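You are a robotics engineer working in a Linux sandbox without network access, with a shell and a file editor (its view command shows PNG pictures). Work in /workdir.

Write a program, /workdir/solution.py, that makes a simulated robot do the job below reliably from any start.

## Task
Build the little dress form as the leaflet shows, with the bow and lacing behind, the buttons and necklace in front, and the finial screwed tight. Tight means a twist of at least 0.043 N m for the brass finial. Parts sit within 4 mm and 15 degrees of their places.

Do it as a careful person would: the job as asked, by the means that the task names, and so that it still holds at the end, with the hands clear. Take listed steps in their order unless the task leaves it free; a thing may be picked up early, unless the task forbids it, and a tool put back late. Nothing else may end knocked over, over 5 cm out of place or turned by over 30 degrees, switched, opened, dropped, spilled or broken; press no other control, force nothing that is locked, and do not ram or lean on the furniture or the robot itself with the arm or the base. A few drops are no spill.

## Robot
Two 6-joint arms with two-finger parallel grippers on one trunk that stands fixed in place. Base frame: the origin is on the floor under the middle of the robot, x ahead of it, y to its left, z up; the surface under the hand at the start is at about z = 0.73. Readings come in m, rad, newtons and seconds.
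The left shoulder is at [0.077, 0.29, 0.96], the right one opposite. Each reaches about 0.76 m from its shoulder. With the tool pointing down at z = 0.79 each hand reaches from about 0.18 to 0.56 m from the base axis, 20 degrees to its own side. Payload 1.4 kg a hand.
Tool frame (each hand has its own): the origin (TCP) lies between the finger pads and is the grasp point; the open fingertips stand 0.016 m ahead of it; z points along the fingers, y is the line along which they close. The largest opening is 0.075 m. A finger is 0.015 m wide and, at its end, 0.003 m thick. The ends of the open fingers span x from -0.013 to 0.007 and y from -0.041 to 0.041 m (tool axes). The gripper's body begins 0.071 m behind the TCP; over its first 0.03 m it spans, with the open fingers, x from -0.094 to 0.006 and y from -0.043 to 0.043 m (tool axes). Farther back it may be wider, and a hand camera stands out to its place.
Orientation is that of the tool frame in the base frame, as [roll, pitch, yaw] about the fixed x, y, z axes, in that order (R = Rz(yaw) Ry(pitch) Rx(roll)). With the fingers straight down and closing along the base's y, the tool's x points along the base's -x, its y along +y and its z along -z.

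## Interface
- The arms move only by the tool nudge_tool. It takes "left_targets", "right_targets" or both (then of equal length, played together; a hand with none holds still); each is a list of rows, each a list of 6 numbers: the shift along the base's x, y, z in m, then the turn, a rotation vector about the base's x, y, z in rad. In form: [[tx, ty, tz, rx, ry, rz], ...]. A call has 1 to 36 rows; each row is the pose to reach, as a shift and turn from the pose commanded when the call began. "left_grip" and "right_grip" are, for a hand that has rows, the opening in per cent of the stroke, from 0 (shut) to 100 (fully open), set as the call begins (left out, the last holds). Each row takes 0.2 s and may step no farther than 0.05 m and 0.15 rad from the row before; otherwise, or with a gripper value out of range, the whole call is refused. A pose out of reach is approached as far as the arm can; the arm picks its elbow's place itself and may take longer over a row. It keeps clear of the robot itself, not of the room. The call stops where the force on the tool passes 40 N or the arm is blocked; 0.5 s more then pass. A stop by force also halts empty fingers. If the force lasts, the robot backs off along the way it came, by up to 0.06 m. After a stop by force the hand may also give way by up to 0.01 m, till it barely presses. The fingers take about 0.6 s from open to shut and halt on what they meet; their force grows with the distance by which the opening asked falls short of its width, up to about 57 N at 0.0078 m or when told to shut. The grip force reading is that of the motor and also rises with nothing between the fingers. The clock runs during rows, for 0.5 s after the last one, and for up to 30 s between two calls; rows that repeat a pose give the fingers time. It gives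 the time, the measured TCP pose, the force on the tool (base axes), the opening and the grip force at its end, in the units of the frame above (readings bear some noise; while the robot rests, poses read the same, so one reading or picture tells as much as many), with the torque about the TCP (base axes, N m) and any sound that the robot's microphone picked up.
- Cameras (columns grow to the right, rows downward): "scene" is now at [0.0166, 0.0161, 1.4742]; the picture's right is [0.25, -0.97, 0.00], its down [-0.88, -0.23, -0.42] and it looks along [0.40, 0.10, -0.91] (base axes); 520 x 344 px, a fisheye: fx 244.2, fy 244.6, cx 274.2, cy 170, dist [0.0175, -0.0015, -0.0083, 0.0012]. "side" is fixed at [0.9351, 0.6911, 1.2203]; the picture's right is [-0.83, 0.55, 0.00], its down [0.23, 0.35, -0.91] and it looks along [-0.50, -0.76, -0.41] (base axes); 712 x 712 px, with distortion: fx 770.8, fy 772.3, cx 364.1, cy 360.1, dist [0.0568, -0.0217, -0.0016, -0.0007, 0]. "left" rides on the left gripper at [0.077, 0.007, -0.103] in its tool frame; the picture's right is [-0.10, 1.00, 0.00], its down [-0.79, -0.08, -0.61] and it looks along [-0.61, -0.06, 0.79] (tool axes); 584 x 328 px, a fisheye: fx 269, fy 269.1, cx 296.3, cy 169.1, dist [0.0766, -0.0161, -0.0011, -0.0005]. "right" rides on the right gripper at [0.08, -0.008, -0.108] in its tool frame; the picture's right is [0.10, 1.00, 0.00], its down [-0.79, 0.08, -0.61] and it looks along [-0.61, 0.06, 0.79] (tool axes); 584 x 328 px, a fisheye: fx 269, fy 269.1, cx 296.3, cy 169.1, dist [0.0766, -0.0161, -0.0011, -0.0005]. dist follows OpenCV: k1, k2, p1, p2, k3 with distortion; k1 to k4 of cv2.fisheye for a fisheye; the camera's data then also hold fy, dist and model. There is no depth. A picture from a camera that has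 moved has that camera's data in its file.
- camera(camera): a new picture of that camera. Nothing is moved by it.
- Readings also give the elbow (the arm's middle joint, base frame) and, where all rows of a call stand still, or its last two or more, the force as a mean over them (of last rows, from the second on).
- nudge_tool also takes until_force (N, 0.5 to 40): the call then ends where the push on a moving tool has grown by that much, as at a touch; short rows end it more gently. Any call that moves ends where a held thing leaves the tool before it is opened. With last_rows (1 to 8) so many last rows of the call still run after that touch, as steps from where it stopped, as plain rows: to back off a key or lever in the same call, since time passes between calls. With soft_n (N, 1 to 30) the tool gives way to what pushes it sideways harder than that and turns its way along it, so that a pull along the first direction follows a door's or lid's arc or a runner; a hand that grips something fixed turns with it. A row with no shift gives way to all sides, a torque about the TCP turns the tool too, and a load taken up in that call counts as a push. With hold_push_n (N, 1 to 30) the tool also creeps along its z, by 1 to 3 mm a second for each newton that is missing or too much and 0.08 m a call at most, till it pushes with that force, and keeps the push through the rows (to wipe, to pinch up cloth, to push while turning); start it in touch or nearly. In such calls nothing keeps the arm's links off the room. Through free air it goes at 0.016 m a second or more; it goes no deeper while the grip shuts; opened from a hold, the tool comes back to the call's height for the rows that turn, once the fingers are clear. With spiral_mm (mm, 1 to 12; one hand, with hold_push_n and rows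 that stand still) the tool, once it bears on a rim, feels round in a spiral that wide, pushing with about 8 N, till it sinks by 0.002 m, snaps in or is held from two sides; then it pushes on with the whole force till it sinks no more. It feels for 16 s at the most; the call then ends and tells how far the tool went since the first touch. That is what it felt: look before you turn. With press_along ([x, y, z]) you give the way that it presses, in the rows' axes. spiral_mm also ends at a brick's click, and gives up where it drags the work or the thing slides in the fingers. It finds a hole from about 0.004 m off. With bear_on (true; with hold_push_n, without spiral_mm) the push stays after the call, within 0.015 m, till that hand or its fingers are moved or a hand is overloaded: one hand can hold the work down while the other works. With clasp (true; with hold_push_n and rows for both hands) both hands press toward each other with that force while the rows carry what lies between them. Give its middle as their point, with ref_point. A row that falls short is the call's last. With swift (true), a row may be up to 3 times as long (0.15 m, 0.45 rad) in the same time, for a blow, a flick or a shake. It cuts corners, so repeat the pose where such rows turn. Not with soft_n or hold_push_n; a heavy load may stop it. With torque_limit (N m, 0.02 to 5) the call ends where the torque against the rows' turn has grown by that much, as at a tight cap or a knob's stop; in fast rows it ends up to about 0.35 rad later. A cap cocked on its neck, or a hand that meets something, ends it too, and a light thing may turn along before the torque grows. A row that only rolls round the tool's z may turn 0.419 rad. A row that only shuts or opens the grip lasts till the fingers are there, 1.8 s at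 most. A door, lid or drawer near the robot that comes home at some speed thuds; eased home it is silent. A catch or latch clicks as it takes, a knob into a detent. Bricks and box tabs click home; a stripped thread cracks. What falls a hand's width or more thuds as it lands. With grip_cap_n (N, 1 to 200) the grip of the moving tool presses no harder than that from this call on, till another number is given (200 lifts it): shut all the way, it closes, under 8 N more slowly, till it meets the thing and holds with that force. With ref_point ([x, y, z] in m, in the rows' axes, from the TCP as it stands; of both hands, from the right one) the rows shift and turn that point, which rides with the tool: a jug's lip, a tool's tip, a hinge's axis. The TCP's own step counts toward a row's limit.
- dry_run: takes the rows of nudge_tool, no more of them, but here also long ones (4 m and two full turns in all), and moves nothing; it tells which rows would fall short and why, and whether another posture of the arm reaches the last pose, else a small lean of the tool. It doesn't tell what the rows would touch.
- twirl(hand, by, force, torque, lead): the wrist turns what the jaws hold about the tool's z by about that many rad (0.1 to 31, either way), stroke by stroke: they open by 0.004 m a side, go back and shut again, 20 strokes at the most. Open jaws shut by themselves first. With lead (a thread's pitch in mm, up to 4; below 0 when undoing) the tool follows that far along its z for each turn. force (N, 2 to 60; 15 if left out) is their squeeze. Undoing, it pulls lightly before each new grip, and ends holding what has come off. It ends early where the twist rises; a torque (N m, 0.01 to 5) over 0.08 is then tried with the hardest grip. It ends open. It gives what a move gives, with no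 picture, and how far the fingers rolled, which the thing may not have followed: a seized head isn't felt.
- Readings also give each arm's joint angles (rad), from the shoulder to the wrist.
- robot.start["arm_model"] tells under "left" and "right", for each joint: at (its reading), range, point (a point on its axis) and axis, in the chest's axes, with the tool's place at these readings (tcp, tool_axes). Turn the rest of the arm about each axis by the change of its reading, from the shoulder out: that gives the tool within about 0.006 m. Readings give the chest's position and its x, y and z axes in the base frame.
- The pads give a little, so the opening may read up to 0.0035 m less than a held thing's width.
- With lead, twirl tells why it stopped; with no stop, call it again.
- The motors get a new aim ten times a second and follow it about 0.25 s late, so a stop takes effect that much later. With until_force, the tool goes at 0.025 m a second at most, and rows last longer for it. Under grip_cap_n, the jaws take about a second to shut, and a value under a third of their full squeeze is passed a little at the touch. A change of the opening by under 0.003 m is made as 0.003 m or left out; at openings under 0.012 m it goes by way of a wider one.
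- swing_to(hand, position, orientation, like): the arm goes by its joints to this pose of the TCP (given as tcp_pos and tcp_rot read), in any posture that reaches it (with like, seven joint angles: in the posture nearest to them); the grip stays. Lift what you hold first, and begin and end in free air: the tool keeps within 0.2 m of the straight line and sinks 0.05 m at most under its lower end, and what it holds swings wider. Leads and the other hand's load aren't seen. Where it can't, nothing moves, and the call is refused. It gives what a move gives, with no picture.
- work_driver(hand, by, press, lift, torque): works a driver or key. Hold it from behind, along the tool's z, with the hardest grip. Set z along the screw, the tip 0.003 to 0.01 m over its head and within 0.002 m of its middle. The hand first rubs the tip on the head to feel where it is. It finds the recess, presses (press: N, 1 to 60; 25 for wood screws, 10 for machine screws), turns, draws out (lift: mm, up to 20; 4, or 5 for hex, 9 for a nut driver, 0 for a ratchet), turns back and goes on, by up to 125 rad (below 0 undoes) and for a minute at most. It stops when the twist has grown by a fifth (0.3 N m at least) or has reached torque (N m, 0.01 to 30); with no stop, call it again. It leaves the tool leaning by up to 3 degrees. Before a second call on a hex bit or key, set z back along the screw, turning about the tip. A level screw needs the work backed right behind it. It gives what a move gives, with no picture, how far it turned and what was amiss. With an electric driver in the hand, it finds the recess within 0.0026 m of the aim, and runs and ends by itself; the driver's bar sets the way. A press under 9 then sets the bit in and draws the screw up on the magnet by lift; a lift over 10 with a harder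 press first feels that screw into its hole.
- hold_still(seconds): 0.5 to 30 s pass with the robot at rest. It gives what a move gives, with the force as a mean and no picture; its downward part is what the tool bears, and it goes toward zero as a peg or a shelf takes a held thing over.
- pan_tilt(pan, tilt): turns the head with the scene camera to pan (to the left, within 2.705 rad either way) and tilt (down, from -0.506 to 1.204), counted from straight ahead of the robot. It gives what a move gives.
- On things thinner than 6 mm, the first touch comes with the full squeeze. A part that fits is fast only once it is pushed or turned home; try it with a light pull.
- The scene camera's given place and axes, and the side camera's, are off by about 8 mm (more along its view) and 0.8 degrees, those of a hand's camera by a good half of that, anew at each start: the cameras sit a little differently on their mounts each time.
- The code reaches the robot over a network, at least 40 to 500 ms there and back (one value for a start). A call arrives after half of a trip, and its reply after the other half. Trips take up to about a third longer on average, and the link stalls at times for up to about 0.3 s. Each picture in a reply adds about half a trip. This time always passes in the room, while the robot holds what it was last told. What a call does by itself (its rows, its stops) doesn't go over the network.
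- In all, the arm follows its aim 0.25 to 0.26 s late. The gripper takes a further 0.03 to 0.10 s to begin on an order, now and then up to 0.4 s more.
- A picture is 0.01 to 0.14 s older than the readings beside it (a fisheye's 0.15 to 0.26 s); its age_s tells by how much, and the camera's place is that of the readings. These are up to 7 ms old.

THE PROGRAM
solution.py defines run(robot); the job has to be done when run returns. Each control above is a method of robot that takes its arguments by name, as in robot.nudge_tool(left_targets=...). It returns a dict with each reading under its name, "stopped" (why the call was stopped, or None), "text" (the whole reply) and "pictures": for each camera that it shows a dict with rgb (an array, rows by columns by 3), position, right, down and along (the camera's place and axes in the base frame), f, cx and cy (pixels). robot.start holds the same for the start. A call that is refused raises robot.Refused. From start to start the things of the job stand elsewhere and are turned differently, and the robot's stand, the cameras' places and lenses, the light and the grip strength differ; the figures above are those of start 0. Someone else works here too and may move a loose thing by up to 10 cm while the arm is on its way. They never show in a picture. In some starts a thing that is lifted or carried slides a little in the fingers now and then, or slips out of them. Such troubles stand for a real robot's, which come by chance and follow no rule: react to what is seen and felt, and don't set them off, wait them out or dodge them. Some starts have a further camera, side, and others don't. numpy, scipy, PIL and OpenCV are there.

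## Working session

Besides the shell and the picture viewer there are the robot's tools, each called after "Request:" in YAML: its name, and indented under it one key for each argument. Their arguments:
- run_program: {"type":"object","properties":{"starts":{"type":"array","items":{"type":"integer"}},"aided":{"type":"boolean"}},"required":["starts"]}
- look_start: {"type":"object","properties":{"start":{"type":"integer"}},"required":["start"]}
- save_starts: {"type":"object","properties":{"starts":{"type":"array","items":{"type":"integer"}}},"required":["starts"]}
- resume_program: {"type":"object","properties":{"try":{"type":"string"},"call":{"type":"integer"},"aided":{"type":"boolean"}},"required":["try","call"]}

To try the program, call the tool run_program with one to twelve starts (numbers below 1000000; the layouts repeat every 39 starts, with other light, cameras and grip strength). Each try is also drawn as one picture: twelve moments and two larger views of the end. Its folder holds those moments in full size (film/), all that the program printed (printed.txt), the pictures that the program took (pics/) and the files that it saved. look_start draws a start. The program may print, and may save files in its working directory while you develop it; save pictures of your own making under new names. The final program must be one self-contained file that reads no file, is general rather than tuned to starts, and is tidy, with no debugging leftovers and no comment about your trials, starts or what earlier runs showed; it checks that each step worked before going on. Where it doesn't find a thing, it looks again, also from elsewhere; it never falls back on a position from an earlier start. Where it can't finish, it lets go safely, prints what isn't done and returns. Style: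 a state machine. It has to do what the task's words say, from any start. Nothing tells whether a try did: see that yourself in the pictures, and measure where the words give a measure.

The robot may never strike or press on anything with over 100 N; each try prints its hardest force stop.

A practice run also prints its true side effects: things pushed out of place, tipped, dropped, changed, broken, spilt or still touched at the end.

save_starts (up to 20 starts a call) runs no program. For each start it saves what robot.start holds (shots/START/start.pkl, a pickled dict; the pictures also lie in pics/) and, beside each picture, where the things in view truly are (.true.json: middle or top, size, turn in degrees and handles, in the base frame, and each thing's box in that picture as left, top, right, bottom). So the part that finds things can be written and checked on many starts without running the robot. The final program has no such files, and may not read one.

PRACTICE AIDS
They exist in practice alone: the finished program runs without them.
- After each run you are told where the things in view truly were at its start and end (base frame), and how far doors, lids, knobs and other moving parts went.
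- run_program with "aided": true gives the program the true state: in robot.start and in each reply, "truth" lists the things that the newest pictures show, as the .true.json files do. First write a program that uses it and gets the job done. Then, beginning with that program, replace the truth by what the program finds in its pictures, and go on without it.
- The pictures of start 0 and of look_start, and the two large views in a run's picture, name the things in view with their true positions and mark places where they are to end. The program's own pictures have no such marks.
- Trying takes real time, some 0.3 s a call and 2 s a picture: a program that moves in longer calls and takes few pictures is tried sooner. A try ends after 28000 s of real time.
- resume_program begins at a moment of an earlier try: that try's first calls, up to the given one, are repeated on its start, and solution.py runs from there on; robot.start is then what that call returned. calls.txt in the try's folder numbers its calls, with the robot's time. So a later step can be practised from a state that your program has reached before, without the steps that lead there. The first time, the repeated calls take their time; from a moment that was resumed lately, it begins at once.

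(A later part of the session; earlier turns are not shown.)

Request:
run_program:
  starts: [60,61,64,66,68,69]
  aided: true

```text
start 60: the program ran to its end; ended at 528 s after 242 calls; force stops 0; side effects: none; picture: runs/034_start60/film.png
truly, at the start (base frame, m): cast foot middle [0.43, -0.002, 0.752], turned -135.0 degrees; turned column middle [0.286, 0.03, 0.759], turned 154.0 degrees; large skirt hoop middle [0.618, 0.085, 0.755], turned -120.0 degrees; middle skirt hoop middle [0.356, -0.179, 0.755], turned -110.0 degrees; small skirt hoop middle [0.464, 0.176, 0.755], turned -69.0 degrees; hip block middle [0.258, -0.089, 0.758], turned 25.0 degrees; corset block middle [0.542, -0.05, 0.76], turned -160.0 degrees; bust block middle [0.55, 0.282, 0.761], turned -177.0 degrees; neck piece middle [0.468, -0.119, 0.752], turned -125.0 degrees; brass finial middle [0.398, 0.116, 0.748], turned 139.0 degrees; teal project board middle [0.451, -0.024, 0.734], turned -135.0 degrees
truly, at the end (base frame, m): cast foot middle [0.43, -0.002, 0.752], turned -135.0 degrees; turned column middle [0.431, -0.002, 0.775], turned 134.0 degrees; large skirt hoop middle [0.457, 0.002, 0.769], turned -134.0 degrees; middle skirt hoop middle [0.356, -0.179, 0.755], turned -110.0 degrees; small skirt hoop middle [0.464, 0.176, 0.755], turned -69.0 degrees; hip block middle [0.253, -0.094, 0.758], turned -59.0 degrees; corset block middle [0.542, -0.05, 0.76], turned -160.0 degrees; bust block middle [0.55, 0.282, 0.761], turned -177.0 degrees; neck piece middle [0.468, -0.119, 0.752], turned -125.0 degrees; brass finial middle [0.579, 0.199, 0.75], turned -118.0 degrees
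Setback: the arm stopped: a held thing left the tool.
Not found: large hoop.
Not done: the large hoop isn't fitted; the middle hoop isn't fitted; the small hoop isn't fitted; the hip isn't fitted; the corset isn't fitted; the bust isn't fitted; the neck isn't fitted; the finial isn't fitted.

start 61: the program ran to its end; ended at 893 s after 421 calls; force stops 0; side effects: none; picture: runs/034_start61/film.png
truly, at the start (base frame, m): cast foot middle [0.475, 0.04, 0.752], turned -134.0 degrees; turned column middle [0.374, 0.043, 0.759], turned -51.0 degrees; large skirt hoop middle [0.661, 0.13, 0.755], turned -119.0 degrees; middle skirt hoop middle [0.396, -0.149, 0.755], turned -154.0 degrees; small skirt hoop middle [0.533, 0.192, 0.755], turned -104.0 degrees; hip block middle [0.304, -0.05, 0.758], turned 26.0 degrees; corset block middle [0.588, -0.006, 0.76], turned -159.0 degrees; bust block middle [0.636, 0.294, 0.761], turned -11.0 degrees; neck piece middle [0.515, -0.077, 0.752], turned -124.0 degrees; brass finial middle [0.425, 0.117, 0.748], turned 178.0 degrees; teal project board middle [0.496, 0.019, 0.734], turned -134.0 degrees; dress form leaflet middle [0.686, -0.191, 0.863], turned -135.0 degrees
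truly, at the end (base frame, m): cast foot middle [0.475, 0.039, 0.752], turned -134.0 degrees; turned column middle [0.475, 0.037, 0.777], turned -135.0 degrees; large skirt hoop middle [0.473, 0.03, 0.804], turned -136.0 degrees; middle skirt hoop middle [0.466, -0.013, 0.804], turned -137.0 degrees; small skirt hoop middle [0.533, 0.192, 0.755], turned -104.0 degrees; hip block middle [0.346, -0.024, 0.758], turned -91.0 degrees; corset block middle [0.588, -0.006, 0.76], turned -159.0 degrees; bust block middle [0.574, 0.277, 0.761], turned -72.0 degrees; neck piece middle [0.515, -0.077, 0.752], turned -124.0 degrees; brass finial middle [0.366, -0.265, 0.75], turned 121.0 degrees
Setback: the hip isn't where it was expected.
Setback: the arm stopped: a held thing left the tool.
Setback: the column doesn't go on.
Setback: the column doesn't go on.
Setback: the column doesn't go on.
Setback: the arm stopped: a held thing left the tool.
Not found: large hoop, middle hoop.
Not done: the large hoop isn't fitted; the middle hoop isn't fitted; the small hoop isn't fitted; the hip isn't fitted; the corset isn't fitted; the bust isn't fitted; the neck isn't fitted; the finial isn't fitted.

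start 64: the program ran to its end; ended at 1391 s after 696 calls; force stops 0; side effects: none; picture: runs/034_start64/film.png
truly, at the start (base frame, m): cast foot middle [0.438, -0.085, 0.752], turned -135.0 degrees; turned column middle [0.293, -0.134, 0.759], turned 46.0 degrees; large skirt hoop middle [0.626, 0.003, 0.755], turned -120.0 degrees; middle skirt hoop middle [0.353, -0.334, 0.755], turned -124.0 degrees; small skirt hoop middle [0.552, 0.189, 0.755], turned 54.0 degrees; hip block middle [0.352, -0.031, 0.758], turned 145.0 degrees; corset block middle [0.55, -0.132, 0.76], turned -160.0 degrees; bust block middle [0.677, 0.154, 0.761], turned 24.0 degrees; neck piece middle [0.47, -0.264, 0.752], turned -163.0 degrees; brass finial middle [0.457, 0.149, 0.739], turned -51.0 degrees; teal project board middle [0.46, -0.106, 0.734], turned -135.0 degrees; dress form leaflet middle [0.664, -0.294, 0.863], turned -134.0 degrees
truly, at the end (base frame, m): cast foot middle [0.438, -0.085, 0.752], turned -135.0 degrees; turned column middle [0.439, -0.085, 0.775], turned -136.0 degrees; large skirt hoop middle [0.439, -0.085, 0.801], turned -136.0 degrees; middle skirt hoop middle [0.439, -0.085, 0.823], turned 132.0 degrees; small skirt hoop middle [0.439, -0.084, 0.845], turned -44.0 degrees; hip block middle [0.442, -0.088, 0.87], turned -134.0 degrees; corset block middle [0.436, -0.082, 0.9], turned -134.0 degrees; bust block middle [0.436, -0.082, 0.933], turned -137.0 degrees; neck piece middle [0.439, -0.084, 0.958], turned -137.0 degrees; brass finial middle [0.439, -0.084, 0.979], turned -59.0 degrees
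Setback: the arm stopped: a held thing left the tool.
Setback: the hip needs another grasp.
Setback: the arm stopped: a held thing left the tool.
Setback: the corset lies otherwise than was thought.
Setback: the corset is out of reach as it seems to lie.
Setback: the corset is out of reach as it seems to lie.
Setback: the corset is out of reach as it seems to lie.
Setback: the corset is out of reach as it seems to lie.
Setback: the right arm has no free way.
Setback: the right arm has no free way.
Setback: the right arm has no free way.
Setback: the right arm has no free way.
Setback: the right arm has no free way.
Setback: the right arm has no free way.
Setback: the right arm has no free way.
Setback: the right arm has no free way.
Setback: the right arm has no free way.
Setback: the right arm has no free way.
Setback: the right arm has no free way.
Setback: the right arm has no free way.
Setback: the corset is out of reach as it seems to lie.
Setback: the corset is out of reach as it seems to lie.
Setback: the right arm can't reach.
Setback: the arm stopped: a held thing left the tool.
Setback: the arm stopped: a held thing left the tool.
Not done: the finial isn't tight.

start 66: the program ran to its end; ended at 1069 s after 532 calls; force stops 0; side effects: none; picture: runs/034_start66/film.png
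truly, at the start (base frame, m): cast foot middle [0.405, -0.068, 0.752], turned -90.0 degrees; turned column middle [0.311, 0.082, 0.759], turned -119.0 degrees; large skirt hoop middle [0.476, 0.126, 0.755], turned -75.0 degrees; middle skirt hoop middle [0.506, -0.285, 0.755], turned 155.0 degrees; small skirt hoop middle [0.29, -0.086, 0.755], turned -95.0 degrees; hip block middle [0.372, -0.248, 0.758], turned 3.0 degrees; corset block middle [0.518, -0.022, 0.76], turned -115.0 degrees; bust block middle [0.339, 0.268, 0.761], turned 8.0 degrees; neck piece middle [0.515, -0.124, 0.752], turned -80.0 degrees; brass finial middle [0.257, 0.098, 0.738], turned -156.0 degrees; teal project board middle [0.435, -0.068, 0.734], turned -90.0 degrees; dress form leaflet middle [0.728, 0.008, 0.863], turned -92.0 degrees
truly, at the end (base frame, m): cast foot middle [0.406, -0.068, 0.752], turned -90.0 degrees; turned column middle [0.406, -0.068, 0.775], turned 180.0 degrees; large skirt hoop middle [0.405, -0.068, 0.801], turned 90.0 degrees; middle skirt hoop middle [0.405, -0.067, 0.823], turned -180.0 degrees; small skirt hoop middle [0.405, -0.067, 0.845], turned -179.0 degrees; hip block middle [0.41, -0.067, 0.87], turned -87.0 degrees; corset block middle [0.402, -0.067, 0.9], turned -90.0 degrees; bust block middle [0.401, -0.067, 0.933], turned -91.0 degrees; neck piece middle [0.405, -0.067, 0.958], turned 178.0 degrees; brass finial middle [0.404, -0.067, 0.979], turned -170.0 degrees
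Setback: the arm stopped: a held thing left the tool.
Setback: the arm stopped: a held thing left the tool.
Setback: the arm stopped: a held thing left the tool.
Setback: the corset needs another grasp.
Setback: the arm stopped: a held thing left the tool.
Setback: the arm stopped: a held thing left the tool.
Not done: the finial isn't tight.

start 68: the program ran to its end; ended at 927 s after 529 calls; force stops 0; side effects: none; picture: runs/034_start68/film.png
truly, at the start (base frame, m): cast foot middle [0.403, -0.05, 0.752], turned -135.0 degrees; turned column middle [0.359, 0.015, 0.759], turned -133.0 degrees; large skirt hoop middle [0.59, 0.039, 0.755], turned -120.0 degrees; middle skirt hoop middle [0.334, -0.26, 0.755], turned 128.0 degrees; small skirt hoop middle [0.433, 0.136, 0.755], turned -89.0 degrees; hip block middle [0.299, 0.058, 0.755], turned 27.0 degrees; corset block middle [0.515, -0.096, 0.76], turned -160.0 degrees; bust block middle [0.552, 0.222, 0.761], turned 21.0 degrees; neck piece middle [0.442, -0.166, 0.752], turned -125.0 degrees; brass finial middle [0.389, 0.056, 0.75], turned -135.0 degrees; teal project board middle [0.424, -0.071, 0.734], turned -135.0 degrees; dress form leaflet middle [0.631, -0.257, 0.863], turned -134.0 degrees
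truly, at the end (base frame, m): cast foot middle [0.403, -0.05, 0.752], turned -135.0 degrees; turned column middle [0.403, -0.05, 0.775], turned -45.0 degrees; large skirt hoop middle [0.402, -0.05, 0.801], turned -135.0 degrees; middle skirt hoop middle [0.402, -0.05, 0.823], turned 45.0 degrees; small skirt hoop middle [0.402, -0.05, 0.845], turned -135.0 degrees; hip block middle [0.405, -0.053, 0.87], turned -136.0 degrees; corset block middle [0.399, -0.048, 0.9], turned -135.0 degrees; bust block middle [0.399, -0.047, 0.933], turned -138.0 degrees; neck piece middle [0.401, -0.049, 0.958], turned 41.0 degrees; brass finial middle [0.401, -0.049, 0.979], turned -163.0 degrees
Setback: the arm stopped: a held thing left the tool.
Setback: the column isn't where it was expected.
Setback: the arm stopped: a held thing left the tool.
Setback: the arm stopped: a held thing left the tool.
Setback: the neck doesn't go on.
Setback: the arm stopped: a held thing left the tool.
Not done: the finial isn't tight.

start 69: the program ran to its end; ended at 1161 s after 637 calls; force stops 0; side effects: none; picture: runs/034_start69/film.png
truly, at the start (base frame, m): cast foot middle [0.368, -0.085, 0.752], turned -135.0 degrees; turned column middle [0.202, -0.084, 0.759], turned 26.0 degrees; large skirt hoop middle [0.555, 0.003, 0.755], turned -120.0 degrees; middle skirt hoop middle [0.314, -0.297, 0.755], turned 63.0 degrees; small skirt hoop middle [0.428, 0.067, 0.755], turned -105.0 degrees; hip block middle [0.248, -0.171, 0.758], turned 5.0 degrees; corset block middle [0.48, -0.132, 0.76], turned -160.0 degrees; bust block middle [0.574, 0.18, 0.761], turned 45.0 degrees; neck piece middle [0.407, -0.202, 0.752], turned -125.0 degrees; brass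 finial middle [0.314, 0.022, 0.748], turned -169.0 degrees; teal project board middle [0.389, -0.106, 0.734], turned -135.0 degrees; dress form leaflet middle [0.58, -0.297, 0.863], turned -135.0 degrees
truly, at the end (base frame, m): cast foot middle [0.368, -0.085, 0.752], turned -135.0 degrees; turned column middle [0.368, -0.085, 0.775], turned 135.0 degrees; large skirt hoop middle [0.368, -0.085, 0.801], turned -135.0 degrees; middle skirt hoop middle [0.368, -0.085, 0.823], turned -45.0 degrees; small skirt hoop middle [0.368, -0.084, 0.845], turned -135.0 degrees; hip block middle [0.371, -0.088, 0.87], turned -136.0 degrees; corset block middle [0.365, -0.082, 0.9], turned -135.0 degrees; bust block middle [0.365, -0.082, 0.933], turned -135.0 degrees; neck piece middle [0.367, -0.084, 0.958], turned -45.0 degrees; brass finial middle [0.367, -0.084, 0.979], turned 162.0 degrees; dress form leaflet middle [0.58, -0.297, 0.863], turned -135.0 degrees; teal project board middle [0.389, -0.106, 0.734], turned -135.0 degrees
Setback: the arm stopped: a held thing left the tool.
Setback: the arm stopped: a held thing left the tool.
Setback: the arm stopped: a held thing left the tool.
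Setback: the arm stopped: a held thing left the tool.
Setback: the arm stopped: a held thing left the tool.
Setback: the neck isn't where it was expected.
Not done: the finial isn't tight.
```

```bash
cd /workdir; for s in 60 61 64; do echo == $s; grep -h "STATE\|found\|END\|find_on\|DROP" runs/034_start$s/notes.txt | grep -v "screw\|decide\|STATE fit\|STATE stage" | cut -c1-150; done
```

```text
== 60
[0 t0 c1] STATE find_board 
[7 t10 c2] STATE survey 
[28 t47 c25] found foo:0.79 col:0.69 lar:0.74 mid:0.73 sma:0.71 hip:0.67 cor:0.75 bus:0.74 nec:0.76 fin:0.64
[28 t47 c27] STATE fetch finial left ease 0.29 tilt 45 skew 0 spot [585.4 203.5] lean 21
[48 t96 c31] STATE fetch hip left ease 1.00 tilt 30 skew 0 spot [253.4 -95.7] lean 0
[68 t126 c34] STATE fetch column right ease 1.00 tilt 30 skew 0 seat
[100 t167 c39] STATE fetch large hoop left ease 1.00 tilt 30 skew 0 seat
[113 t190 c41] DROP large hoop [22.1  2.7 81.4]
[115 t192 c41] STATE recover the arm stopped: a held thing left the tool @f:2906 < travel:1598 < g:2852 < line_up:2304 < fit:2336 < fit:2736 < g:2852
[118 t200 c41] STATE examine 
[124 t214 c42] find_on_form False
[124 t214 c42] STATE search 
[134 t237 c55] found lar:0.12(MISSING)
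[134 t237 c56] STATE survey 
[156 t291 c74] found lar:0.12(MISSING)
[156 t291 c76] STATE survey 
[178 t347 c92] found lar:0.12(MISSING)
[178 t347 c93] STATE examine 
[184 t374 c95] find_on_form False
[184 t374 c95] STATE survey 
[206 t416 c114] found lar:0.12(MISSING)
[206 t416 c116] STATE examine 
[212 t449 c117] find_on_form False
[212 t449 c117] STATE survey 
[234 t491 c133] found lar:0.12(MISSING)
[234 t491 c134] STATE examine 
[240 t519 c136] find_on_form False
[240 t519 c136] STATE survey 
[240 t519 c136] STATE finish 
[242 t528 c136] END rss 313 wall 877
== 61
[0 t0 c1] STATE find_board 
[7 t10 c2] STATE survey 
[28 t46 c18] found foo:0.81 col:0.70 lar:0.72 mid:0.71 sma:0.74 hip:0.67 cor:0.67 bus:0.73 nec:0.76 fin:0.64
[28 t46 c20] STATE fetch finial right ease 0.28 tilt 45 skew 0 spot [ 366.1 -271. ] lean 21
[46 t90 c23] STATE fetch bust left ease 1.00 tilt 30 skew 0 spot [579.3 270.2] lean 0
[65 t114 c27] STATE fetch hip right ease 1.00 tilt 30 skew 0 spot [341.  -15.2] lean 0
[67 t120 c28] STATE recover the hip isn't where it was expected @confirm:2083 < pick:2167 < fetch:2712 < g:2852
[71 t134 c28] STATE search 
[80 t154 c39] found hip:0.61
[80 t154 c40] STATE fetch hip right ease 1.00 tilt 30 skew 0 spot [339.  -27.6] lean 0
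[99 t189 c44] STATE fetch column left ease 1.00 tilt 30 skew 0 seat
[110 t208 c45] DROP column [-15.3  -1.9  54.7]
[112 t210 c45] STATE recover the arm stopped: a held thing left the tool @f:2906 < travel:1598 < g:2852 < line_up:2304 < fit:2336 < fit:2736 < g:2852
[115 t218 c45] STATE examine 
[121 t232 c47] find_on_form False
[121 t232 c47] STATE search 
[131 t254 c57] found col:0.64
[131 t254 c59] STATE fetch column left ease 0.29 tilt -23 skew -45 spot [646.2 311.7] lean 22
[150 t296 c62] STATE fetch column left ease 1.00 tilt 30 skew 0 seat
[177 t327 c66] STATE recover the column doesn't go on @lower:2330 < fit:2337 < fit:2736 < g:2852
[192 t349 c68] STATE recover the column doesn't go on @lower:2330 < fit:2338 < fit:2736 < g:2852
[209 t373 c71] STATE recover the column doesn't go on @lower:2330 < fit:2337 < fit:2736 < g:2852
[211 t380 c71] STATE put_aside 
[219 t392 c73] STATE fetch column left ease 1.00 tilt 30 skew 0 seat
[250 t428 c78] STATE fetch large hoop left ease 0.89 tilt 40 skew 0 seat
[281 t469 c83] STATE fetch middle hoop right ease 1.00 tilt 30 skew 0 seat
[292 t488 c84] DROP middle hoop [ -6.5 -21.4 113.3]
[294 t490 c84] STATE recover the arm stopped: a held thing left the tool @f:2906 < travel:1598 < g:2852 < line_up:2304 < fit:2336 < fit:2736 < g:2852
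[297 t498 c84] STATE examine 
[303 t511 c87] find_on_form False
[303 t511 c87] STATE search 
[313 t535 c105] found lar:0.47(MISSING) mid:0.31(MISSING)
[313 t535 c106] STATE survey 
[335 t595 c136] found lar:0.22(MISSING) mid:0.27(MISSING)
[335 t595 c138] STATE survey 
[357 t668 c170] found lar:0.35(MISSING) mid:0.29(MISSING)
[357 t668 c171] STATE examine 
[363 t713 c173] find_on_form False
[363 t713 c173] STATE survey 
[385 t757 c197] found lar:0.22(MISSING) mid:0.17(MISSING)
[385 t757 c199] STATE examine 
[391 t799 c201] find_on_form False
[391 t799 c201] STATE survey 
[413 t845 c224] found lar:0.19(MISSING) mid:0.23(MISSING)
[413 t845 c226] STATE examine 
[419 t884 c228] find_on_form False
[419 t884 c228] STATE survey 
[419 t884 c228] STATE finish 
[421 t893 c228] END rss 313 wall 1409
== 64
[0 t0 c1] STATE find_board 
[7 t9 c2] STATE survey 
[28 t44 c24] found foo:0.85 col:0.70 lar:0.70 mid:0.68 sma:0.64 hip:0.61 cor:0.67 bus:0.74 nec:0.74 fin:0.59
[28 t44 c32] STATE fetch finial left ease 0.35 tilt 32 skew -0 spot [ 356.5 -201.3] lean 88
[47 t101 c36] STATE fetch finial right ease 0.28 tilt 33 skew 0 spot [ 267.1 -413.4] lean 21
[66 t135 c39] STATE fetch bust left ease 0.79 tilt 45 skew 0 spot [ 298.5 -204.4] lean 0
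[87 t162 c43] STATE fetch hip right ease 1.00 tilt 30 skew 0 spot [ 403.9 -228.3] lean 0
[105 t193 c45] STATE fetch column right ease 1.00 tilt 30 skew 0 seat
[130 t225 c50] STATE fetch large hoop left ease 0.89 tilt 40 skew 0 seat
[156 t260 c54] STATE fetch middle hoop right ease 1.00 tilt 30 skew 0 seat
[186 t301 c58] STATE fetch small hoop left ease 1.00 tilt 30 skew 0 seat
[214 t340 c62] STATE fetch hip right ease 1.00 tilt 30 skew 0 seat
[225 t359 c64] DROP hip [ 19.  -43.8 148.4]
[227 t362 c64] STATE recover the arm stopped: a held thing left the tool @f:2906 < travel:1598 < g:2852 < line_up:2304 < fit:2336 < fit:2736 < g:2852
[230 t368 c64] STATE search 
[239 t388 c71] found hip:0.77
[239 t388 c79] STATE fetch hip right ease 0.31 tilt 30 skew 0 spot [ 375.5 -303. ] lean 107
[259 t425 c83] STATE fetch hip right ease 0.29 tilt -26 skew 0 spot [ 343.4 -370.4] lean 32
[263 t435 c84] STATE recover the hip needs another grasp @pick:2169 < fetch:2712 < g:2852
[265 t442 c89] STATE fetch hip right ease 0.32 tilt 25 skew 0 spot [ 332.3 -329.4] lean 108
[285 t471 c93] STATE fetch hip right ease 0.32 tilt -25 skew 0 spot [ 398.3 -316. ] lean 32
[303 t501 c95] STATE fetch hip right ease 1.00 tilt 30 skew 0 seat
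[330 t533 c99] STATE fetch corset right ease 1.00 tilt 30 skew 0 seat
[341 t552 c101] DROP corset [ 39.9  11.4 189.9]
[343 t554 c101] STATE recover the arm stopped: a held thing left the tool @f:2906 < travel:1598 < g:2852 < line_up:2304 < fit:2336 < fit:2736 < g:2852
[345 t559 c101] STATE search 
[354 t577 c117] found cor:0.62
[354 t577 c123] STATE fetch corset right ease 0.33 tilt 30 skew 0 spot [ 327.  -289.2] lean 89
[356 t602 c123] STATE recover the corset lies otherwise than was thought @pick:2166 < fetch:2712 < g:2852
[357 t608 c128] STATE search 
[366 t630 c141] found cor:0.64
[367 t654 c148] STATE search 
[376 t672 c157] found cor:0.61
[377 t689 c161] STATE search 
[386 t707 c173] found cor:0.64
[387 t728 c179] STATE search 
[396 t748 c194] found cor:0.60
[396 t748 c200] STATE fetch corset right ease 0.01 tilt 40 skew 0 spot [ 379.9 -298.2] lean 89
[396 t748 c200] STATE recover the right arm has no free way @travel:1597 < g:2852 < pick:2161 < fetch:2712 < g:2852
[397 t773 c204] STATE fetch corset right ease 0.01 tilt 40 skew 0 spot [508.6 108.8] lean 89
[397 t773 c204] STATE recover the right arm has no free way @travel:1597 < g:2852 < pick:2161 < fetch:2712 < g:2852
[397 t773 c204] STATE survey 
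[418 t814 c218] found 
[418 t814 c226] STATE fetch corset right ease 0.01 tilt 40 skew 0 spot [ 320.5 -133.3] lean 89
[418 t814 c226] STATE recover the right arm has no free way @travel:1597 < g:2852 < pick:2161 < fetch:2712 < g:2852
[419 t839 c230] STATE fetch corset right ease 0.01 tilt 40 skew 0 spot [482.5  58.7] lean 89
[419 t839 c230] STATE recover the right arm has no free way @travel:1597 < g:2852 < pick:2161 < fetch:2712 < g:2852
[419 t839 c234] STATE fetch corset right ease 0.01 tilt 40 skew 0 spot [ 390.9 -356.9] lean 89
[419 t839 c234] STATE recover the right arm has no free way @travel:1597 < g:2852 < pick:2161 < fetch:2712 < g:2852
[419 t839 c237] STATE fetch corset right ease 0.01 tilt 40 skew 0 spot [ 424.5 -316.5] lean 89
[419 t839 c237] STATE recover the right arm has no free way @travel:1597 < g:2852 < pick:2161 < fetch:2712 < g:2852
[419 t839 c241] STATE fetch corset right ease 0.01 tilt 40 skew 0 spot [441.3  39.9] lean 89
[419 t839 c241] STATE recover the right arm has no free way @travel:1597 < g:2852 < pick:2161 < fetch:2712 < g:2852
[419 t839 c241] STATE survey 
[440 t891 c253] found 
[440 t891 c260] STATE fetch corset right ease 0.01 tilt 40 skew 0 spot [ 424.8 -309.9] lean 89
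[440 t891 c260] STATE recover the right arm has no free way @travel:1597 < g:2852 < pick:2161 < fetch:2712 < g:2852
[441 t913 c265] STATE fetch corset right ease 0.01 tilt 40 skew 0 spot [ 397.3 -341.8] lean 89
[441 t913 c265] STATE recover the right arm has no free way @travel:1597 < g:2852 < pick:2161 < fetch:2712 < g:2852
[441 t913 c270] STATE fetch corset right ease 0.01 tilt 40 skew 0 spot [ 390.9 -330.3] lean 89
[441 t913 c270] STATE recover the right arm has no free way @travel:1597 < g:2852 < pick:2161 < fetch:2712 < g:2852
[441 t913 c273] STATE fetch corset right ease 0.01 tilt 40 skew 0 spot [ 431.  -318.7] lean 89
[441 t913 c273] STATE recover the right arm has no free way @travel:1597 < g:2852 < pick:2161 < fetch:2712 < g:2852
[441 t913 c276] STATE fetch corset right ease 0.01 tilt 40 skew 0 spot [ 410.4 -337.8] lean 89
[441 t913 c276] STATE recover the right arm has no free way @travel:1597 < g:2852 < pick:2161 < fetch:2712 < g:2852
[441 t913 c276] STATE survey 
[462 t966 c288] found 
[464 t988 c294] STATE search 
[473 t1005 c305] found cor:0.65
[474 t1023 c309] STATE search 
[483 t1043 c318] found cor:0.65
[483 t1043 c322] STATE fetch corset right ease 0.02 tilt 40 skew 0 spot [528.9  77.9] lean 89
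[500 t1078 c324] STATE recover the right arm can't reach @glide:1607 < g:2852 < put_down:2218 < stage:2716 < g:2852
[500 t1078 c324] STATE put_aside 
[508 t1087 c327] STATE fetch corset left ease 0.43 tilt -14 skew 0 spot [430.7  48.7] lean 24
[527 t1118 c330] STATE fetch corset left ease 1.00 tilt 30 skew 0 seat
[555 t1149 c334] STATE fetch bust right ease 1.00 tilt 30 skew 0 seat
[566 t1169 c336] DROP bust [-15.6 -13.3 205.7]
[568 t1172 c336] STATE recover the arm stopped: a held thing left the tool @f:2906 < travel:1598 < g:2852 < line_up:2304 < fit:2336 < fit:2736 < g:285
[571 t1178 c336] STATE examine 
[577 t1189 c338] find_on_form False
[577 t1189 c338] STATE search 
[587 t1210 c343] found bus:0.71
[587 t1210 c346] STATE fetch bust right ease 0.75 tilt 15 skew 0 spot [ 354.1 -359.8] lean 0
[597 t1230 c347] DROP bust [-148.6 -205.2   46.1]
[599 t1232 c347] STATE recover the arm stopped: a held thing left the tool @f:2906 < travel:1598 < g:2852 < put_down:2214 < stage:2716 < g:2852
[601 t1236 c347] STATE search 
[610 t1255 c356] found bus:0.65 nec:0.70
[610 t1255 c358] STATE fetch bust right ease 0.99 tilt 25 skew 0 seat
[635 t1294 c361] STATE fetch neck right ease 1.00 tilt 30 skew 30 seat
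[670 t1344 c368] STATE fetch finial right ease 0.85 tilt 39 skew -30 seat
[694 t1382 c371] STATE finish 
[696 t1391 c371] END rss 304 wall 2283
```

```bash
cd /workdir && for s in 66 68 69; do echo == $s; grep -h "STATE\|found\|END\|find_on\|DROP" runs/034_start$s/notes.txt | grep -v "screw\|decide\|STATE fit\|STATE stage" | cut -c1-130; done
```

```text
== 66
[0 t0 c1] STATE find_board 
[7 t11 c2] STATE survey 
[28 t51 c17] found foo:0.68 col:0.78 lar:0.69 mid:0.65 sma:0.61 hip:0.65 cor:0.70 bus:0.73 nec:0.77 fin:0.51
[28 t51 c24] STATE fetch finial left ease 0.16 tilt 17 skew -0 spot [530.6 278. ] lean 90
[49 t107 c28] STATE fetch finial left ease 0.32 tilt -21 skew 0 spot [388.4  46. ] lean 21
[67 t136 c37] STATE fetch small hoop right ease 1.00 tilt 30 skew 0 spot [ 352. -388.] lean 0
[87 t175 c40] STATE fetch column right ease 1.00 tilt 30 skew 0 seat
[117 t217 c45] STATE fetch large hoop left ease 1.00 tilt 30 skew 0 seat
[128 t240 c46] DROP large hoop [19.1 64.  86. ]
[130 t242 c46] STATE recover the arm stopped: a held thing left the tool @f:2906 < travel:1598 < g:2852 < line_up:2304 < fit:2336 
[132 t248 c46] STATE search 
[141 t268 c57] found lar:0.74
[141 t268 c59] STATE fetch large hoop left ease 0.72 tilt 16 skew 0 seat
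[167 t322 c64] STATE fetch middle hoop right ease 1.00 tilt 30 skew 0 seat
[192 t368 c69] STATE fetch small hoop right ease 1.00 tilt 30 skew 0 seat
[215 t409 c72] STATE fetch hip right ease 1.00 tilt 30 skew 0 seat
[225 t428 c74] DROP hip [-17.4 -33.3 151.6]
[227 t431 c74] STATE recover the arm stopped: a held thing left the tool @f:2906 < travel:1598 < g:2852 < line_up:2304 < fit:2336 
[231 t443 c74] STATE examine 
[237 t458 c77] find_on_form False
[237 t458 c77] STATE search 
[247 t487 c82] found hip:0.56
[247 t487 c84] STATE fetch hip right ease 1.00 tilt 30 skew 0 seat
[269 t526 c87] STATE fetch corset left ease 1.00 tilt 30 skew 0 seat
[282 t550 c89] DROP corset [ 84.1 -18.2 175.7]
[284 t553 c89] STATE recover the arm stopped: a held thing left the tool @f:2906 < travel:1598 < g:2852 < line_up:2304 < fit:2336 
[286 t559 c89] STATE search 
[295 t578 c98] found cor:0.74
[295 t578 c109] STATE fetch corset right ease 0.19 tilt 50 skew 0 spot [390.4 128.6] lean 89
[297 t602 c110] STATE recover the corset needs another grasp @pick:2169 < fetch:2712 < g:2852
[298 t608 c120] STATE fetch corset right ease 0.21 tilt 50 skew 0 spot [ 483.3 -443.3] lean 89
[319 t651 c128] STATE fetch corset right ease 0.30 tilt -12 skew 0 spot [391.2 120.3] lean 23
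[337 t687 c131] STATE fetch corset left ease 1.00 tilt 30 skew 0 seat
[363 t728 c135] STATE fetch bust right ease 0.68 tilt 50 skew 0 seat
[374 t751 c136] DROP bust [  4.7  97.9 175.3]
[376 t754 c136] STATE recover the arm stopped: a held thing left the tool @f:2906 < travel:1598 < g:2852 < line_up:2304 < fit:2336
[378 t760 c136] STATE search 
[387 t780 c143] found bus:0.72
[387 t780 c145] STATE fetch bust left ease 0.73 tilt 40 skew 0 spot [361.7 139.4] lean 0
[405 t820 c148] STATE fetch bust right ease 1.00 tilt 30 skew 0 seat
[416 t843 c149] DROP bust [-27.6  93.6 175.2]
[418 t846 c149] STATE recover the arm stopped: a held thing left the tool @f:2906 < travel:1598 < g:2852 < line_up:2304 < fit:2336
[420 t852 c149] STATE search 
[429 t870 c161] found bus:0.74 fin:0.61
[429 t870 c163] STATE fetch bust left ease 0.96 tilt 35 skew 0 spot [410.1 150.5] lean 0
[447 t914 c166] STATE fetch bust right ease 1.00 tilt 30 skew 0 seat
[473 t956 c170] STATE fetch neck right ease 1.00 tilt 30 skew 0 seat
[509 t1017 c176] STATE fetch finial right ease 0.85 tilt 40 skew 30 seat
[530 t1058 c181] STATE finish 
[532 t1069 c181] END rss 295 wall 1703
== 68
[0 t0 c1] STATE find_board 
[7 t10 c2] STATE survey 
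[28 t47 c21] found foo:0.76 col:0.70 lar:0.71 mid:0.62 sma:0.64 hip:0.60 cor:0.63 bus:0.79 nec:0.70 fin:0.60
[28 t47 c23] STATE fetch bust left ease 1.00 tilt 30 skew 0 spot [602.9 214.3] lean 0
[38 t81 c24] DROP bust [163.9 265.6  35.2]
[40 t83 c24] STATE recover the arm stopped: a held thing left the tool @f:2906 < travel:1598 < g:2852 < put_down:2214 < stage:2716
[44 t95 c24] STATE search 
[53 t115 c32] found bus:0.72
[53 t115 c34] STATE fetch column left ease 1.00 tilt 30 skew 0 seat
[56 t133 c34] STATE recover the column isn't where it was expected @confirm:2083 < pick:2167 < fetch:2712 < g:2852
[58 t140 c34] STATE search 
[67 t161 c41] found col:0.72
[67 t161 c43] STATE fetch column left ease 1.00 tilt 30 skew 0 seat
[97 t208 c47] STATE fetch large hoop left ease 1.00 tilt 30 skew 0 seat
[127 t241 c52] STATE fetch middle hoop right ease 1.00 tilt 30 skew 0 seat
[155 t281 c56] STATE fetch small hoop left ease 1.00 tilt 30 skew 0 seat
[186 t322 c62] STATE fetch hip right ease 0.43 tilt 13 skew 0 seat
[216 t365 c66] STATE fetch corset right ease 1.00 tilt 30 skew 0 seat
[241 t403 c70] STATE fetch bust left ease 0.28 tilt 35 skew -10 seat
[254 t428 c72] DROP bust [ 47.3  36.7 205.5]
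[256 t430 c72] STATE recover the arm stopped: a held thing left the tool @f:2906 < travel:1598 < g:2852 < line_up:2304 < fit:2336 
[258 t435 c72] STATE search 
[267 t453 c79] found bus:0.72
[267 t453 c79] STATE fetch bust left ease 0.29 tilt 35 skew -10 seat
[297 t500 c83] STATE fetch neck right ease 0.96 tilt 35 skew 30 seat
[313 t532 c86] DROP neck [ 19.6 120.9 240.3]
[315 t535 c86] STATE recover the arm stopped: a held thing left the tool @f:2906 < travel:1598 < g:2852 < line_up:2304 < fit:2336 
[319 t546 c86] STATE search 
[328 t563 c94] found nec:0.73
[328 t563 c102] STATE fetch neck left ease 0.22 tilt -17 skew -0 spot [ 339.7 -156.5] lean 88
[352 t615 c106] STATE fetch neck right ease 0.41 tilt -15 skew 0 spot [ 315.6 -338.4] lean 27
[376 t651 c110] STATE fetch neck right ease 0.96 tilt 35 skew -45 seat
[404 t697 c115] STATE recover the neck doesn't go on @lower:2330 < fit:2337 < fit:2736 < g:2852
[423 t731 c118] STATE fetch finial left ease 0.65 tilt 50 skew -45 seat
[439 t755 c120] DROP finial [ 15.9  27.6 245.4]
[441 t757 c120] STATE recover the arm stopped: a held thing left the tool @f:2906 < travel:1598 < g:2852 < line_up:2304 < start_th
[444 t765 c120] STATE examine 
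[450 t779 c122] find_on_form False
[450 t779 c122] STATE search 
[460 t800 c125] found fin:0.65
[460 t800 c135] STATE fetch finial left ease 0.35 tilt 30 skew -30 spot [540.7 126.3] lean 89
[478 t837 c139] STATE fetch finial left ease 0.34 tilt -23 skew 30 spot [ 404.3 -204.7] lean 21
[497 t869 c141] STATE fetch finial right ease 0.89 tilt 40 skew 0 seat
[527 t918 c148] STATE finish 
[529 t927 c148] END rss 302 wall 1623
== 69
[0 t0 c1] STATE find_board 
[7 t10 c2] STATE survey 
[28 t48 c24] found foo:0.80 col:0.76 lar:0.78 mid:0.75 sma:0.79 hip:0.69 cor:0.68 bus:0.75 nec:0.78 fin:0.67
[28 t48 c26] STATE fetch finial left ease 0.15 tilt -21 skew -0 spot [ 321.9 -195.6] lean 21
[44 t99 c28] DROP finial [-32.2  11.6  33. ]
[46 t101 c28] STATE recover the arm stopped: a held thing left the tool @f:2906 < travel:1598 < g:2852 < put_down:2214 < stage:271
[49 t110 c28] STATE search 
[58 t131 c33] found fin:0.68
[58 t131 c36] STATE fetch finial right ease 0.38 tilt -21 skew -0 spot [ 461.1 -223.1] lean 21
[80 t167 c40] STATE fetch bust left ease 1.00 tilt 30 skew 0 spot [534.9 193.1] lean 0
[97 t191 c42] STATE fetch column left ease 0.74 tilt 45 skew -0 seat
[122 t230 c46] STATE fetch large hoop left ease 1.00 tilt 30 skew 0 seat
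[148 t266 c50] STATE fetch middle hoop right ease 1.00 tilt 30 skew 0 seat
[176 t308 c55] STATE fetch small hoop left ease 1.00 tilt 30 skew 0 seat
[210 t354 c60] STATE fetch hip right ease 0.89 tilt 20 skew 0 seat
[243 t401 c65] STATE fetch corset right ease 1.00 tilt 30 skew 0 seat
[254 t422 c67] DROP corset [ 21.8   8.2 183.2]
[256 t424 c67] STATE recover the arm stopped: a held thing left the tool @f:2906 < travel:1598 < g:2852 < line_up:2304 < fit:2336 
[259 t431 c67] STATE examine 
[265 t446 c69] find_on_form False
[265 t446 c69] STATE search 
[275 t471 c79] found cor:0.75
[275 t471 c88] STATE fetch corset left ease 0.42 tilt 28 skew 0 spot [522.5 117.1] lean 78
[297 t518 c93] STATE fetch corset right ease 0.49 tilt 47 skew 0 spot [491.9 -41.5] lean 23
[318 t555 c96] STATE fetch corset left ease 1.00 tilt 30 skew 0 seat
[353 t601 c101] STATE fetch bust left ease 1.00 tilt 30 skew 0 seat
[368 t625 c102] DROP bust [ 81.2  85.6 170.1]
[370 t628 c102] STATE recover the arm stopped: a held thing left the tool @f:2906 < travel:1598 < g:2852 < line_up:2304 < fit:2336
[372 t634 c103] STATE search 
[381 t653 c111] found bus:0.70
[381 t653 c114] STATE fetch bust left ease 0.96 tilt 35 skew 0 spot [532.5 200.6] lean 0
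[404 t697 c116] STATE fetch bust left ease 1.00 tilt 30 skew 0 seat
[416 t716 c117] DROP bust [  8.7  15.  209.5]
[418 t718 c117] STATE recover the arm stopped: a held thing left the tool @f:2906 < travel:1598 < g:2852 < line_up:2304 < fit:2336
[421 t726 c117] STATE examine 
[427 t743 c120] find_on_form False
[427 t743 c120] STATE search 
[437 t769 c127] found bus:0.79
[437 t769 c131] STATE fetch bust left ease 0.18 tilt 30 skew 0 spot [542.3 185.6] lean 115
[455 t808 c135] STATE fetch bust left ease 0.18 tilt -41 skew 0 spot [512.5 171. ] lean 26
[473 t838 c136] STATE fetch bust left ease 0.42 tilt 25 skew 0 seat
[503 t881 c140] STATE fetch neck right ease 1.00 tilt 30 skew 0 seat
[521 t917 c143] DROP neck [ 11.1  22.7 239.9]
[523 t919 c143] STATE recover the arm stopped: a held thing left the tool @f:2906 < travel:1598 < g:2852 < line_up:2304 < fit:2336
[527 t931 c143] STATE examine 
[533 t946 c145] find_on_form False
[533 t946 c145] STATE search 
[543 t970 c150] found nec:0.62
[543 t970 c155] STATE fetch neck right ease 0.14 tilt 42 skew 15 spot [ 316.4 -301.2] lean 88
[545 t984 c156] STATE recover the neck isn't where it was expected @confirm:2083 < pick:2167 < fetch:2712 < g:2852
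[547 t992 c156] STATE search 
[556 t1011 c163] found nec:0.73
[556 t1011 c166] STATE fetch neck left ease 0.48 tilt -12 skew -0 spot [362.8  59. ] lean 27
[575 t1051 c168] STATE fetch neck right ease 1.00 tilt 30 skew -45 seat
[606 t1104 c174] STATE fetch finial right ease 0.98 tilt 30 skew 0 seat
[635 t1152 c179] STATE finish 
[637 t1161 c179] END rss 300 wall 1906
```

```bash
cd /workdir && sed -n '/^\[131 /,/^\[235 /p' runs/034_start61/notes.txt | grep -v "travel\|watch" | cut -c1-190 | head -90
```

```text
[131 t254 c57] found col:0.64
[131 t254 c58] STATE decide 
[131 t254 c59] STATE fetch column left ease 0.29 tilt -23 skew -45 spot [646.2 311.7] lean 22
[134 t275 c60] look l lef:0.94/0.81/109 boa:0.97/0.93/95 col:0.96/0.72/104 || foo(0.3,-6.8,0.8|-2|0/0) col(0.4,-5.4,0.1|29|90/89)
[135 t277 c60] glide l miss [0.7 0.3 1.1] [-0.3 -0.  -0. ]
[136 t277 c60] look l lef:0.95/0.77/109 boa:0.88/0.81/79 col:0.96/0.73/114 || foo(0.2,-6.8,0.8|-2|0/0) col(0.5,-5.4,0.1|30|90/89)
[137 t279 c60] glide l miss [-0.1 -0.7  0.6] [-0.2  0.4 -0.3]
[138 t279 c60] look l lef:0.96/0.79/109 boa:0.89/0.86/67 col:0.94/0.69/115 || foo(0.2,-6.8,0.8|-2|0/0) col(0.5,-5.5,0.0|31|89/89)
[139 t281 c60] grip l 21 -> 24.8
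[140 t282 c60] grip l 0 -> 24.8
[141 t283 c60] glide l miss [-0.4 -0.9 -1.8] [-0.  -0.  -0.1]
[142 t283 c60] look l boa:0.99/0.95/95 col:0.87/0.70/79 || foo(0.2,-6.8,0.8|-2|0/0) col(0.9,-5.8,-0.2|-14|89/88)
[142 t283 c60] STATE stage 
[144 t289 c61] look l boa:0.81/0.62/67 col:0.87/0.65/77 || foo(0.2,-6.8,0.8|-2|0/0) col(2.1,-8.4,-0.1|44|22/22)
[145 t291 c61] glide l miss [-1.1 -1.2  0.4] [-0.2  0.2 -0.1]
[146 t291 c61] look l boa:0.68/0.46/63 col:0.84/0.71/79 || foo(0.2,-6.8,0.8|-2|0/0) col(2.5,-8.4,0.9|44|23/22)
[147 t293 c61] glide l miss [-0.4 -1.4  0.6] [-0.4  0.1 -0.4]
[148 t294 c61] grip l 45 -> 44.6
[149 t296 c61] glide l miss [-0.3  0.1 -2.6] [0.  0.1 0. ]
[150 t296 c61] look l lef:0.97/0.86/109 boa:0.84/0.65/72 col:0.86/0.67/143 || foo(0.2,-6.8,0.8|-2|0/0) col(0.9,-8.3,0.2|-40|0/0)
[150 t296 c61] STATE decide 
[150 t296 c62] STATE fetch column left ease 1.00 tilt 30 skew 0 seat
[152 t299 c62] look l lef:0.99/0.87/106 boa:1.00/0.97/73 col:0.85/0.62/130 || foo(0.2,-6.8,0.8|-2|0/0) col(1.2,-8.3,0.2|-45|0/0)
[153 t301 c62] glide l miss [-0.6 -0.4  0.7] [0.1 0.3 0.1]
[154 t301 c62] look l lef:0.98/0.86/106 boa:0.99/0.95/64 col:0.84/0.61/140 || foo(0.1,-6.8,0.8|-2|0/0) col(1.1,-8.2,0.2|-43|0/0)
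[155 t303 c63] glide l miss [-0.3 -0.5 -0.6] [-0.1  0.3 -0.3]
[156 t303 c63] look l lef:0.99/0.88/106 boa:0.96/0.83/63 col:0.83/0.61/147 || foo(0.1,-6.8,0.8|-2|0/0) col(1.0,-8.2,0.2|-42|0/0)
[157 t304 c63] grip l 0 -> 11.6
[158 t306 c63] glide l miss [ 0.1 -0.3 -1.8] [ 0.1  0.2 -0. ]
[159 t306 c63] look l boa:1.00/0.97/71 col:0.93/0.68/120 || foo(0.1,-6.8,0.8|-2|0/0) col(1.3,-8.2,-0.7|-43|0/1)
[159 t306 c63] STATE fit 
[162 t314 c63] look l boa:0.92/0.85/101 col:0.95/0.75/112 || foo(0.1,-6.8,0.8|-2|0/0) col(0.5,-6.5,-0.1|-43|1/1)
[163 t314 c64] look r rig:1.00/0.97/109 boa:0.54/0.34/97 col:0.91/0.82/64 || foo(0.1,-6.7,0.8|-2|0/0) col(0.7,-6.8,-0.2|-43|1/1)
[164 t317 c64] glide l miss [-0.3  1.   0.4] [ 0.3 -0.1  0.2]
[165 t317 c64] look l boa:0.85/0.75/98 col:0.92/0.71/113 || foo(0.1,-6.7,0.8|-2|0/0) col(0.2,-6.4,-0.3|-43|1/1)
[166 t317 c64] look r rig:1.00/0.96/109 boa:0.59/0.38/89 col:0.91/0.69/61 || foo(0.1,-6.7,0.8|-2|0/0) col(0.4,-6.7,-0.3|-43|1/1)
[167 t319 c64] glide l miss [-0.3 -0.1 -0.9] [0.3 0.2 0.1]
[168 t319 c65] look l boa:0.83/0.71/97 col:0.94/0.69/114 || foo(0.1,-6.7,0.8|-2|0/0) col(0.8,-6.4,0.3|-42|1/0)
[169 t319 c65] look r rig:1.00/0.97/109 boa:0.59/0.37/88 col:0.88/0.71/61 || foo(0.1,-6.7,0.8|-2|0/0) col(1.0,-6.6,0.4|-41|1/0)
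[170 t321 c65] glide l miss [-1.2 -0.1 -0.2] [-0.4  0.2 -0.1]
[171 t321 c65] look l boa:0.81/0.67/98 col:0.95/0.73/113 || foo(0.1,-6.7,0.8|-2|0/0) col(0.1,-6.0,-0.4|-42|0/1)
[172 t321 c65] look r rig:1.00/0.97/108 boa:0.59/0.38/88 col:0.90/0.74/61 || foo(0.1,-6.7,0.8|-1|0/0) col(0.2,-6.2,-0.4|-42|0/1)
[173 t323 c65] glide l miss [ 0.3 -0.4  0.3] [-0.2  0.1  0. ]
[174 t323 c66] look l boa:0.84/0.72/99 col:0.90/0.64/113 || foo(0.1,-6.7,0.8|-1|0/0) col(0.9,-7.1,-0.6|-42|0/1)
[175 t323 c66] look r rig:1.00/0.97/108 boa:0.59/0.37/88 col:0.91/0.75/62 || foo(0.1,-6.7,0.8|-1|0/0) col(0.9,-7.1,-0.4|-42|0/1)
[176 t326 c66] glide l miss [ 1.5 -0.2  3.3] [-0.4 -0.3  0.2]
[177 t327 c66] glide l miss [ 1.5 -0.5  2.6] [-0.3 -0.2  0.1]
[177 t327 c66] STATE recover the column doesn't go on @lower:2330 < fit:2337 < fit:2736 < g:2852
[178 t329 c66] glide l miss [-0.8  0.8 -4. ] [0.2 0.1 0. ]
[179 t333 c66] STATE decide 
[179 t333 c66] STATE fit 
[182 t339 c67] look l boa:0.95/0.90/91 col:0.96/0.73/113 || foo(0.1,-6.7,0.8|-1|0/0) col(0.3,-6.0,-0.8|-42|0/1)
[183 t339 c67] look r rig:0.97/0.88/108 boa:0.58/0.32/83 col:0.95/0.77/64 || foo(0.1,-6.6,0.8|-1|0/0) col(0.1,-5.8,-0.6|-42|0/1)
[184 t342 c67] glide l miss [ 0.  -0.3 -1.1] [ 0.  -0.  -0.2]
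[185 t342 c67] look l boa:0.86/0.77/86 col:0.92/0.71/113 || foo(0.1,-6.6,0.8|-1|0/0) col(0.1,-6.4,-0.6|-41|1/0)
[186 t342 c67] look r rig:0.99/0.91/108 boa:0.61/0.36/75 col:0.94/0.72/60 || foo(0.1,-6.6,0.8|-1|0/0) col(0.1,-6.4,-0.7|-42|1/0)
[187 t344 c67] glide l miss [-0.5  0.2 -2.4] [ 0.2  0.3 -0. ]
[188 t344 c68] look l boa:0.82/0.75/86 col:0.91/0.68/115 || foo(0.1,-6.6,0.7|-1|0/0) col(0.6,-6.0,-0.6|-43|0/1)
[189 t344 c68] look r rig:0.99/0.92/108 boa:0.63/0.36/75 col:0.96/0.77/60 || foo(0.1,-6.6,0.7|-1|0/0) col(0.6,-6.0,-0.5|-43|0/1)
[190 t347 c68] glide l miss [-0.3 -0.2  3.1] [-0.   0.  -0.4]
[191 t348 c68] glide l miss [ 0.3 -0.2  2.5] [-0.1  0.   0.2]
[192 t349 c68] glide l miss [ 0.5 -1.1  5.9] [-0.4 -0.2  0.1]
[192 t349 c68] STATE recover the column doesn't go on @lower:2330 < fit:2338 < fit:2736 < g:2852
[193 t351 c68] glide l miss [ 0.1 -0.1 -5. ] [0. 0. 0.]
[194 t356 c68] STATE decide 
[194 t356 c68] STATE fit 
[197 t362 c69] look l boa:0.94/0.87/94 col:0.94/0.74/112 || foo(0.1,-5.6,0.7|-1|0/0) col(0.8,-6.3,0.0|-42|2/2)
[198 t362 c69] look r rig:0.98/0.93/108 boa:0.41/0.17/84 col:0.90/0.73/73 || foo(0.1,-5.5,0.8|-1|0/0) col(0.7,-6.2,0.3|-42|2/2)
[199 t365 c69] glide l miss [-0.2  0.4 -1.1] [0.4 0.1 0.2]
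[200 t365 c69] look l boa:0.84/0.74/90 col:0.91/0.66/111 || foo(0.1,-5.5,0.8|-1|0/0) col(0.4,-5.8,-0.5|-41|1/1)
[201 t365 c69] look r rig:0.98/0.93/108 boa:0.39/0.17/75 col:0.95/0.75/63 || foo(0.1,-5.5,0.8|-1|0/0) col(0.5,-5.8,-0.4|-41|1/1)
[202 t367 c69] glide l miss [-0.3 -0.4 -1.7] [ 0.  -0.3 -0. ]
[203 t367 c70] look l boa:0.84/0.70/87 col:0.92/0.72/113 || foo(0.1,-5.5,0.8|-1|0/0) col(-0.0,-6.4,-0.6|-41|1/1)
[204 t367 c70] look r rig:0.98/0.93/108 boa:0.40/0.17/76 col:0.95/0.74/69 || foo(0.1,-5.5,0.8|-1|0/0) col(0.1,-6.5,-0.5|-41|0/1)
[205 t370 c70] glide l miss [ 0.1 -0.3 -0.8] [ 0.1 -0.1 -0.1]
[206 t370 c70] look l boa:0.84/0.71/88 col:0.89/0.66/111 || foo(0.1,-5.5,0.8|-1|0/0) col(0.5,-6.4,0.3|-41|0/1)
[207 t370 c71] look r rig:0.98/0.93/108 boa:0.42/0.18/75 col:0.90/0.64/63 || foo(0.1,-5.5,0.8|-1|0/0) col(0.6,-6.5,0.4|-41|0/1)
[208 t372 c71] glide l miss [ 0.9 -0.4  3.8] [-0.2 -0.4  0.2]
[209 t373 c71] glide l miss [ 0.9 -1.4  3.4] [-0.5  0.  -0.3]
[209 t373 c71] STATE recover the column doesn't go on @lower:2330 < fit:2337 < fit:2736 < g:2852
[210 t375 c71] glide l miss [ 0.8 -0.1 -2.6] [-0.2  0.3 -0.3]
[211 t380 c71] STATE decide 
[211 t380 c71] STATE put_aside 
[211 t380 c72] STATE stage 
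[213 t385 c72] look l boa:1.00/0.96/72 col:0.92/0.66/111 || foo(0.0,-5.5,0.8|-1|0/0) col(1.5,-7.5,-0.8|-40|1/1)
[214 t387 c72] glide l miss [ 0.1 -0.   1.5] [-0.3  0.2 -0.2]
[215 t387 c73] look l boa:0.86/0.67/69 col:0.93/0.69/113 || foo(0.0,-5.5,0.8|-1|0/0) col(1.9,-7.6,-1.0|-40|0/1)
[216 t389 c73] glide l miss [-0.7 -0.5 -0.9] [-0.4  0.3  0.1]
[217 t390 c73] grip l 28 -> 28.4
[218 t392 c73] glide l miss [ 0.5 -0.2 -2.7] [-0.1 -0.1 -0.1]
```

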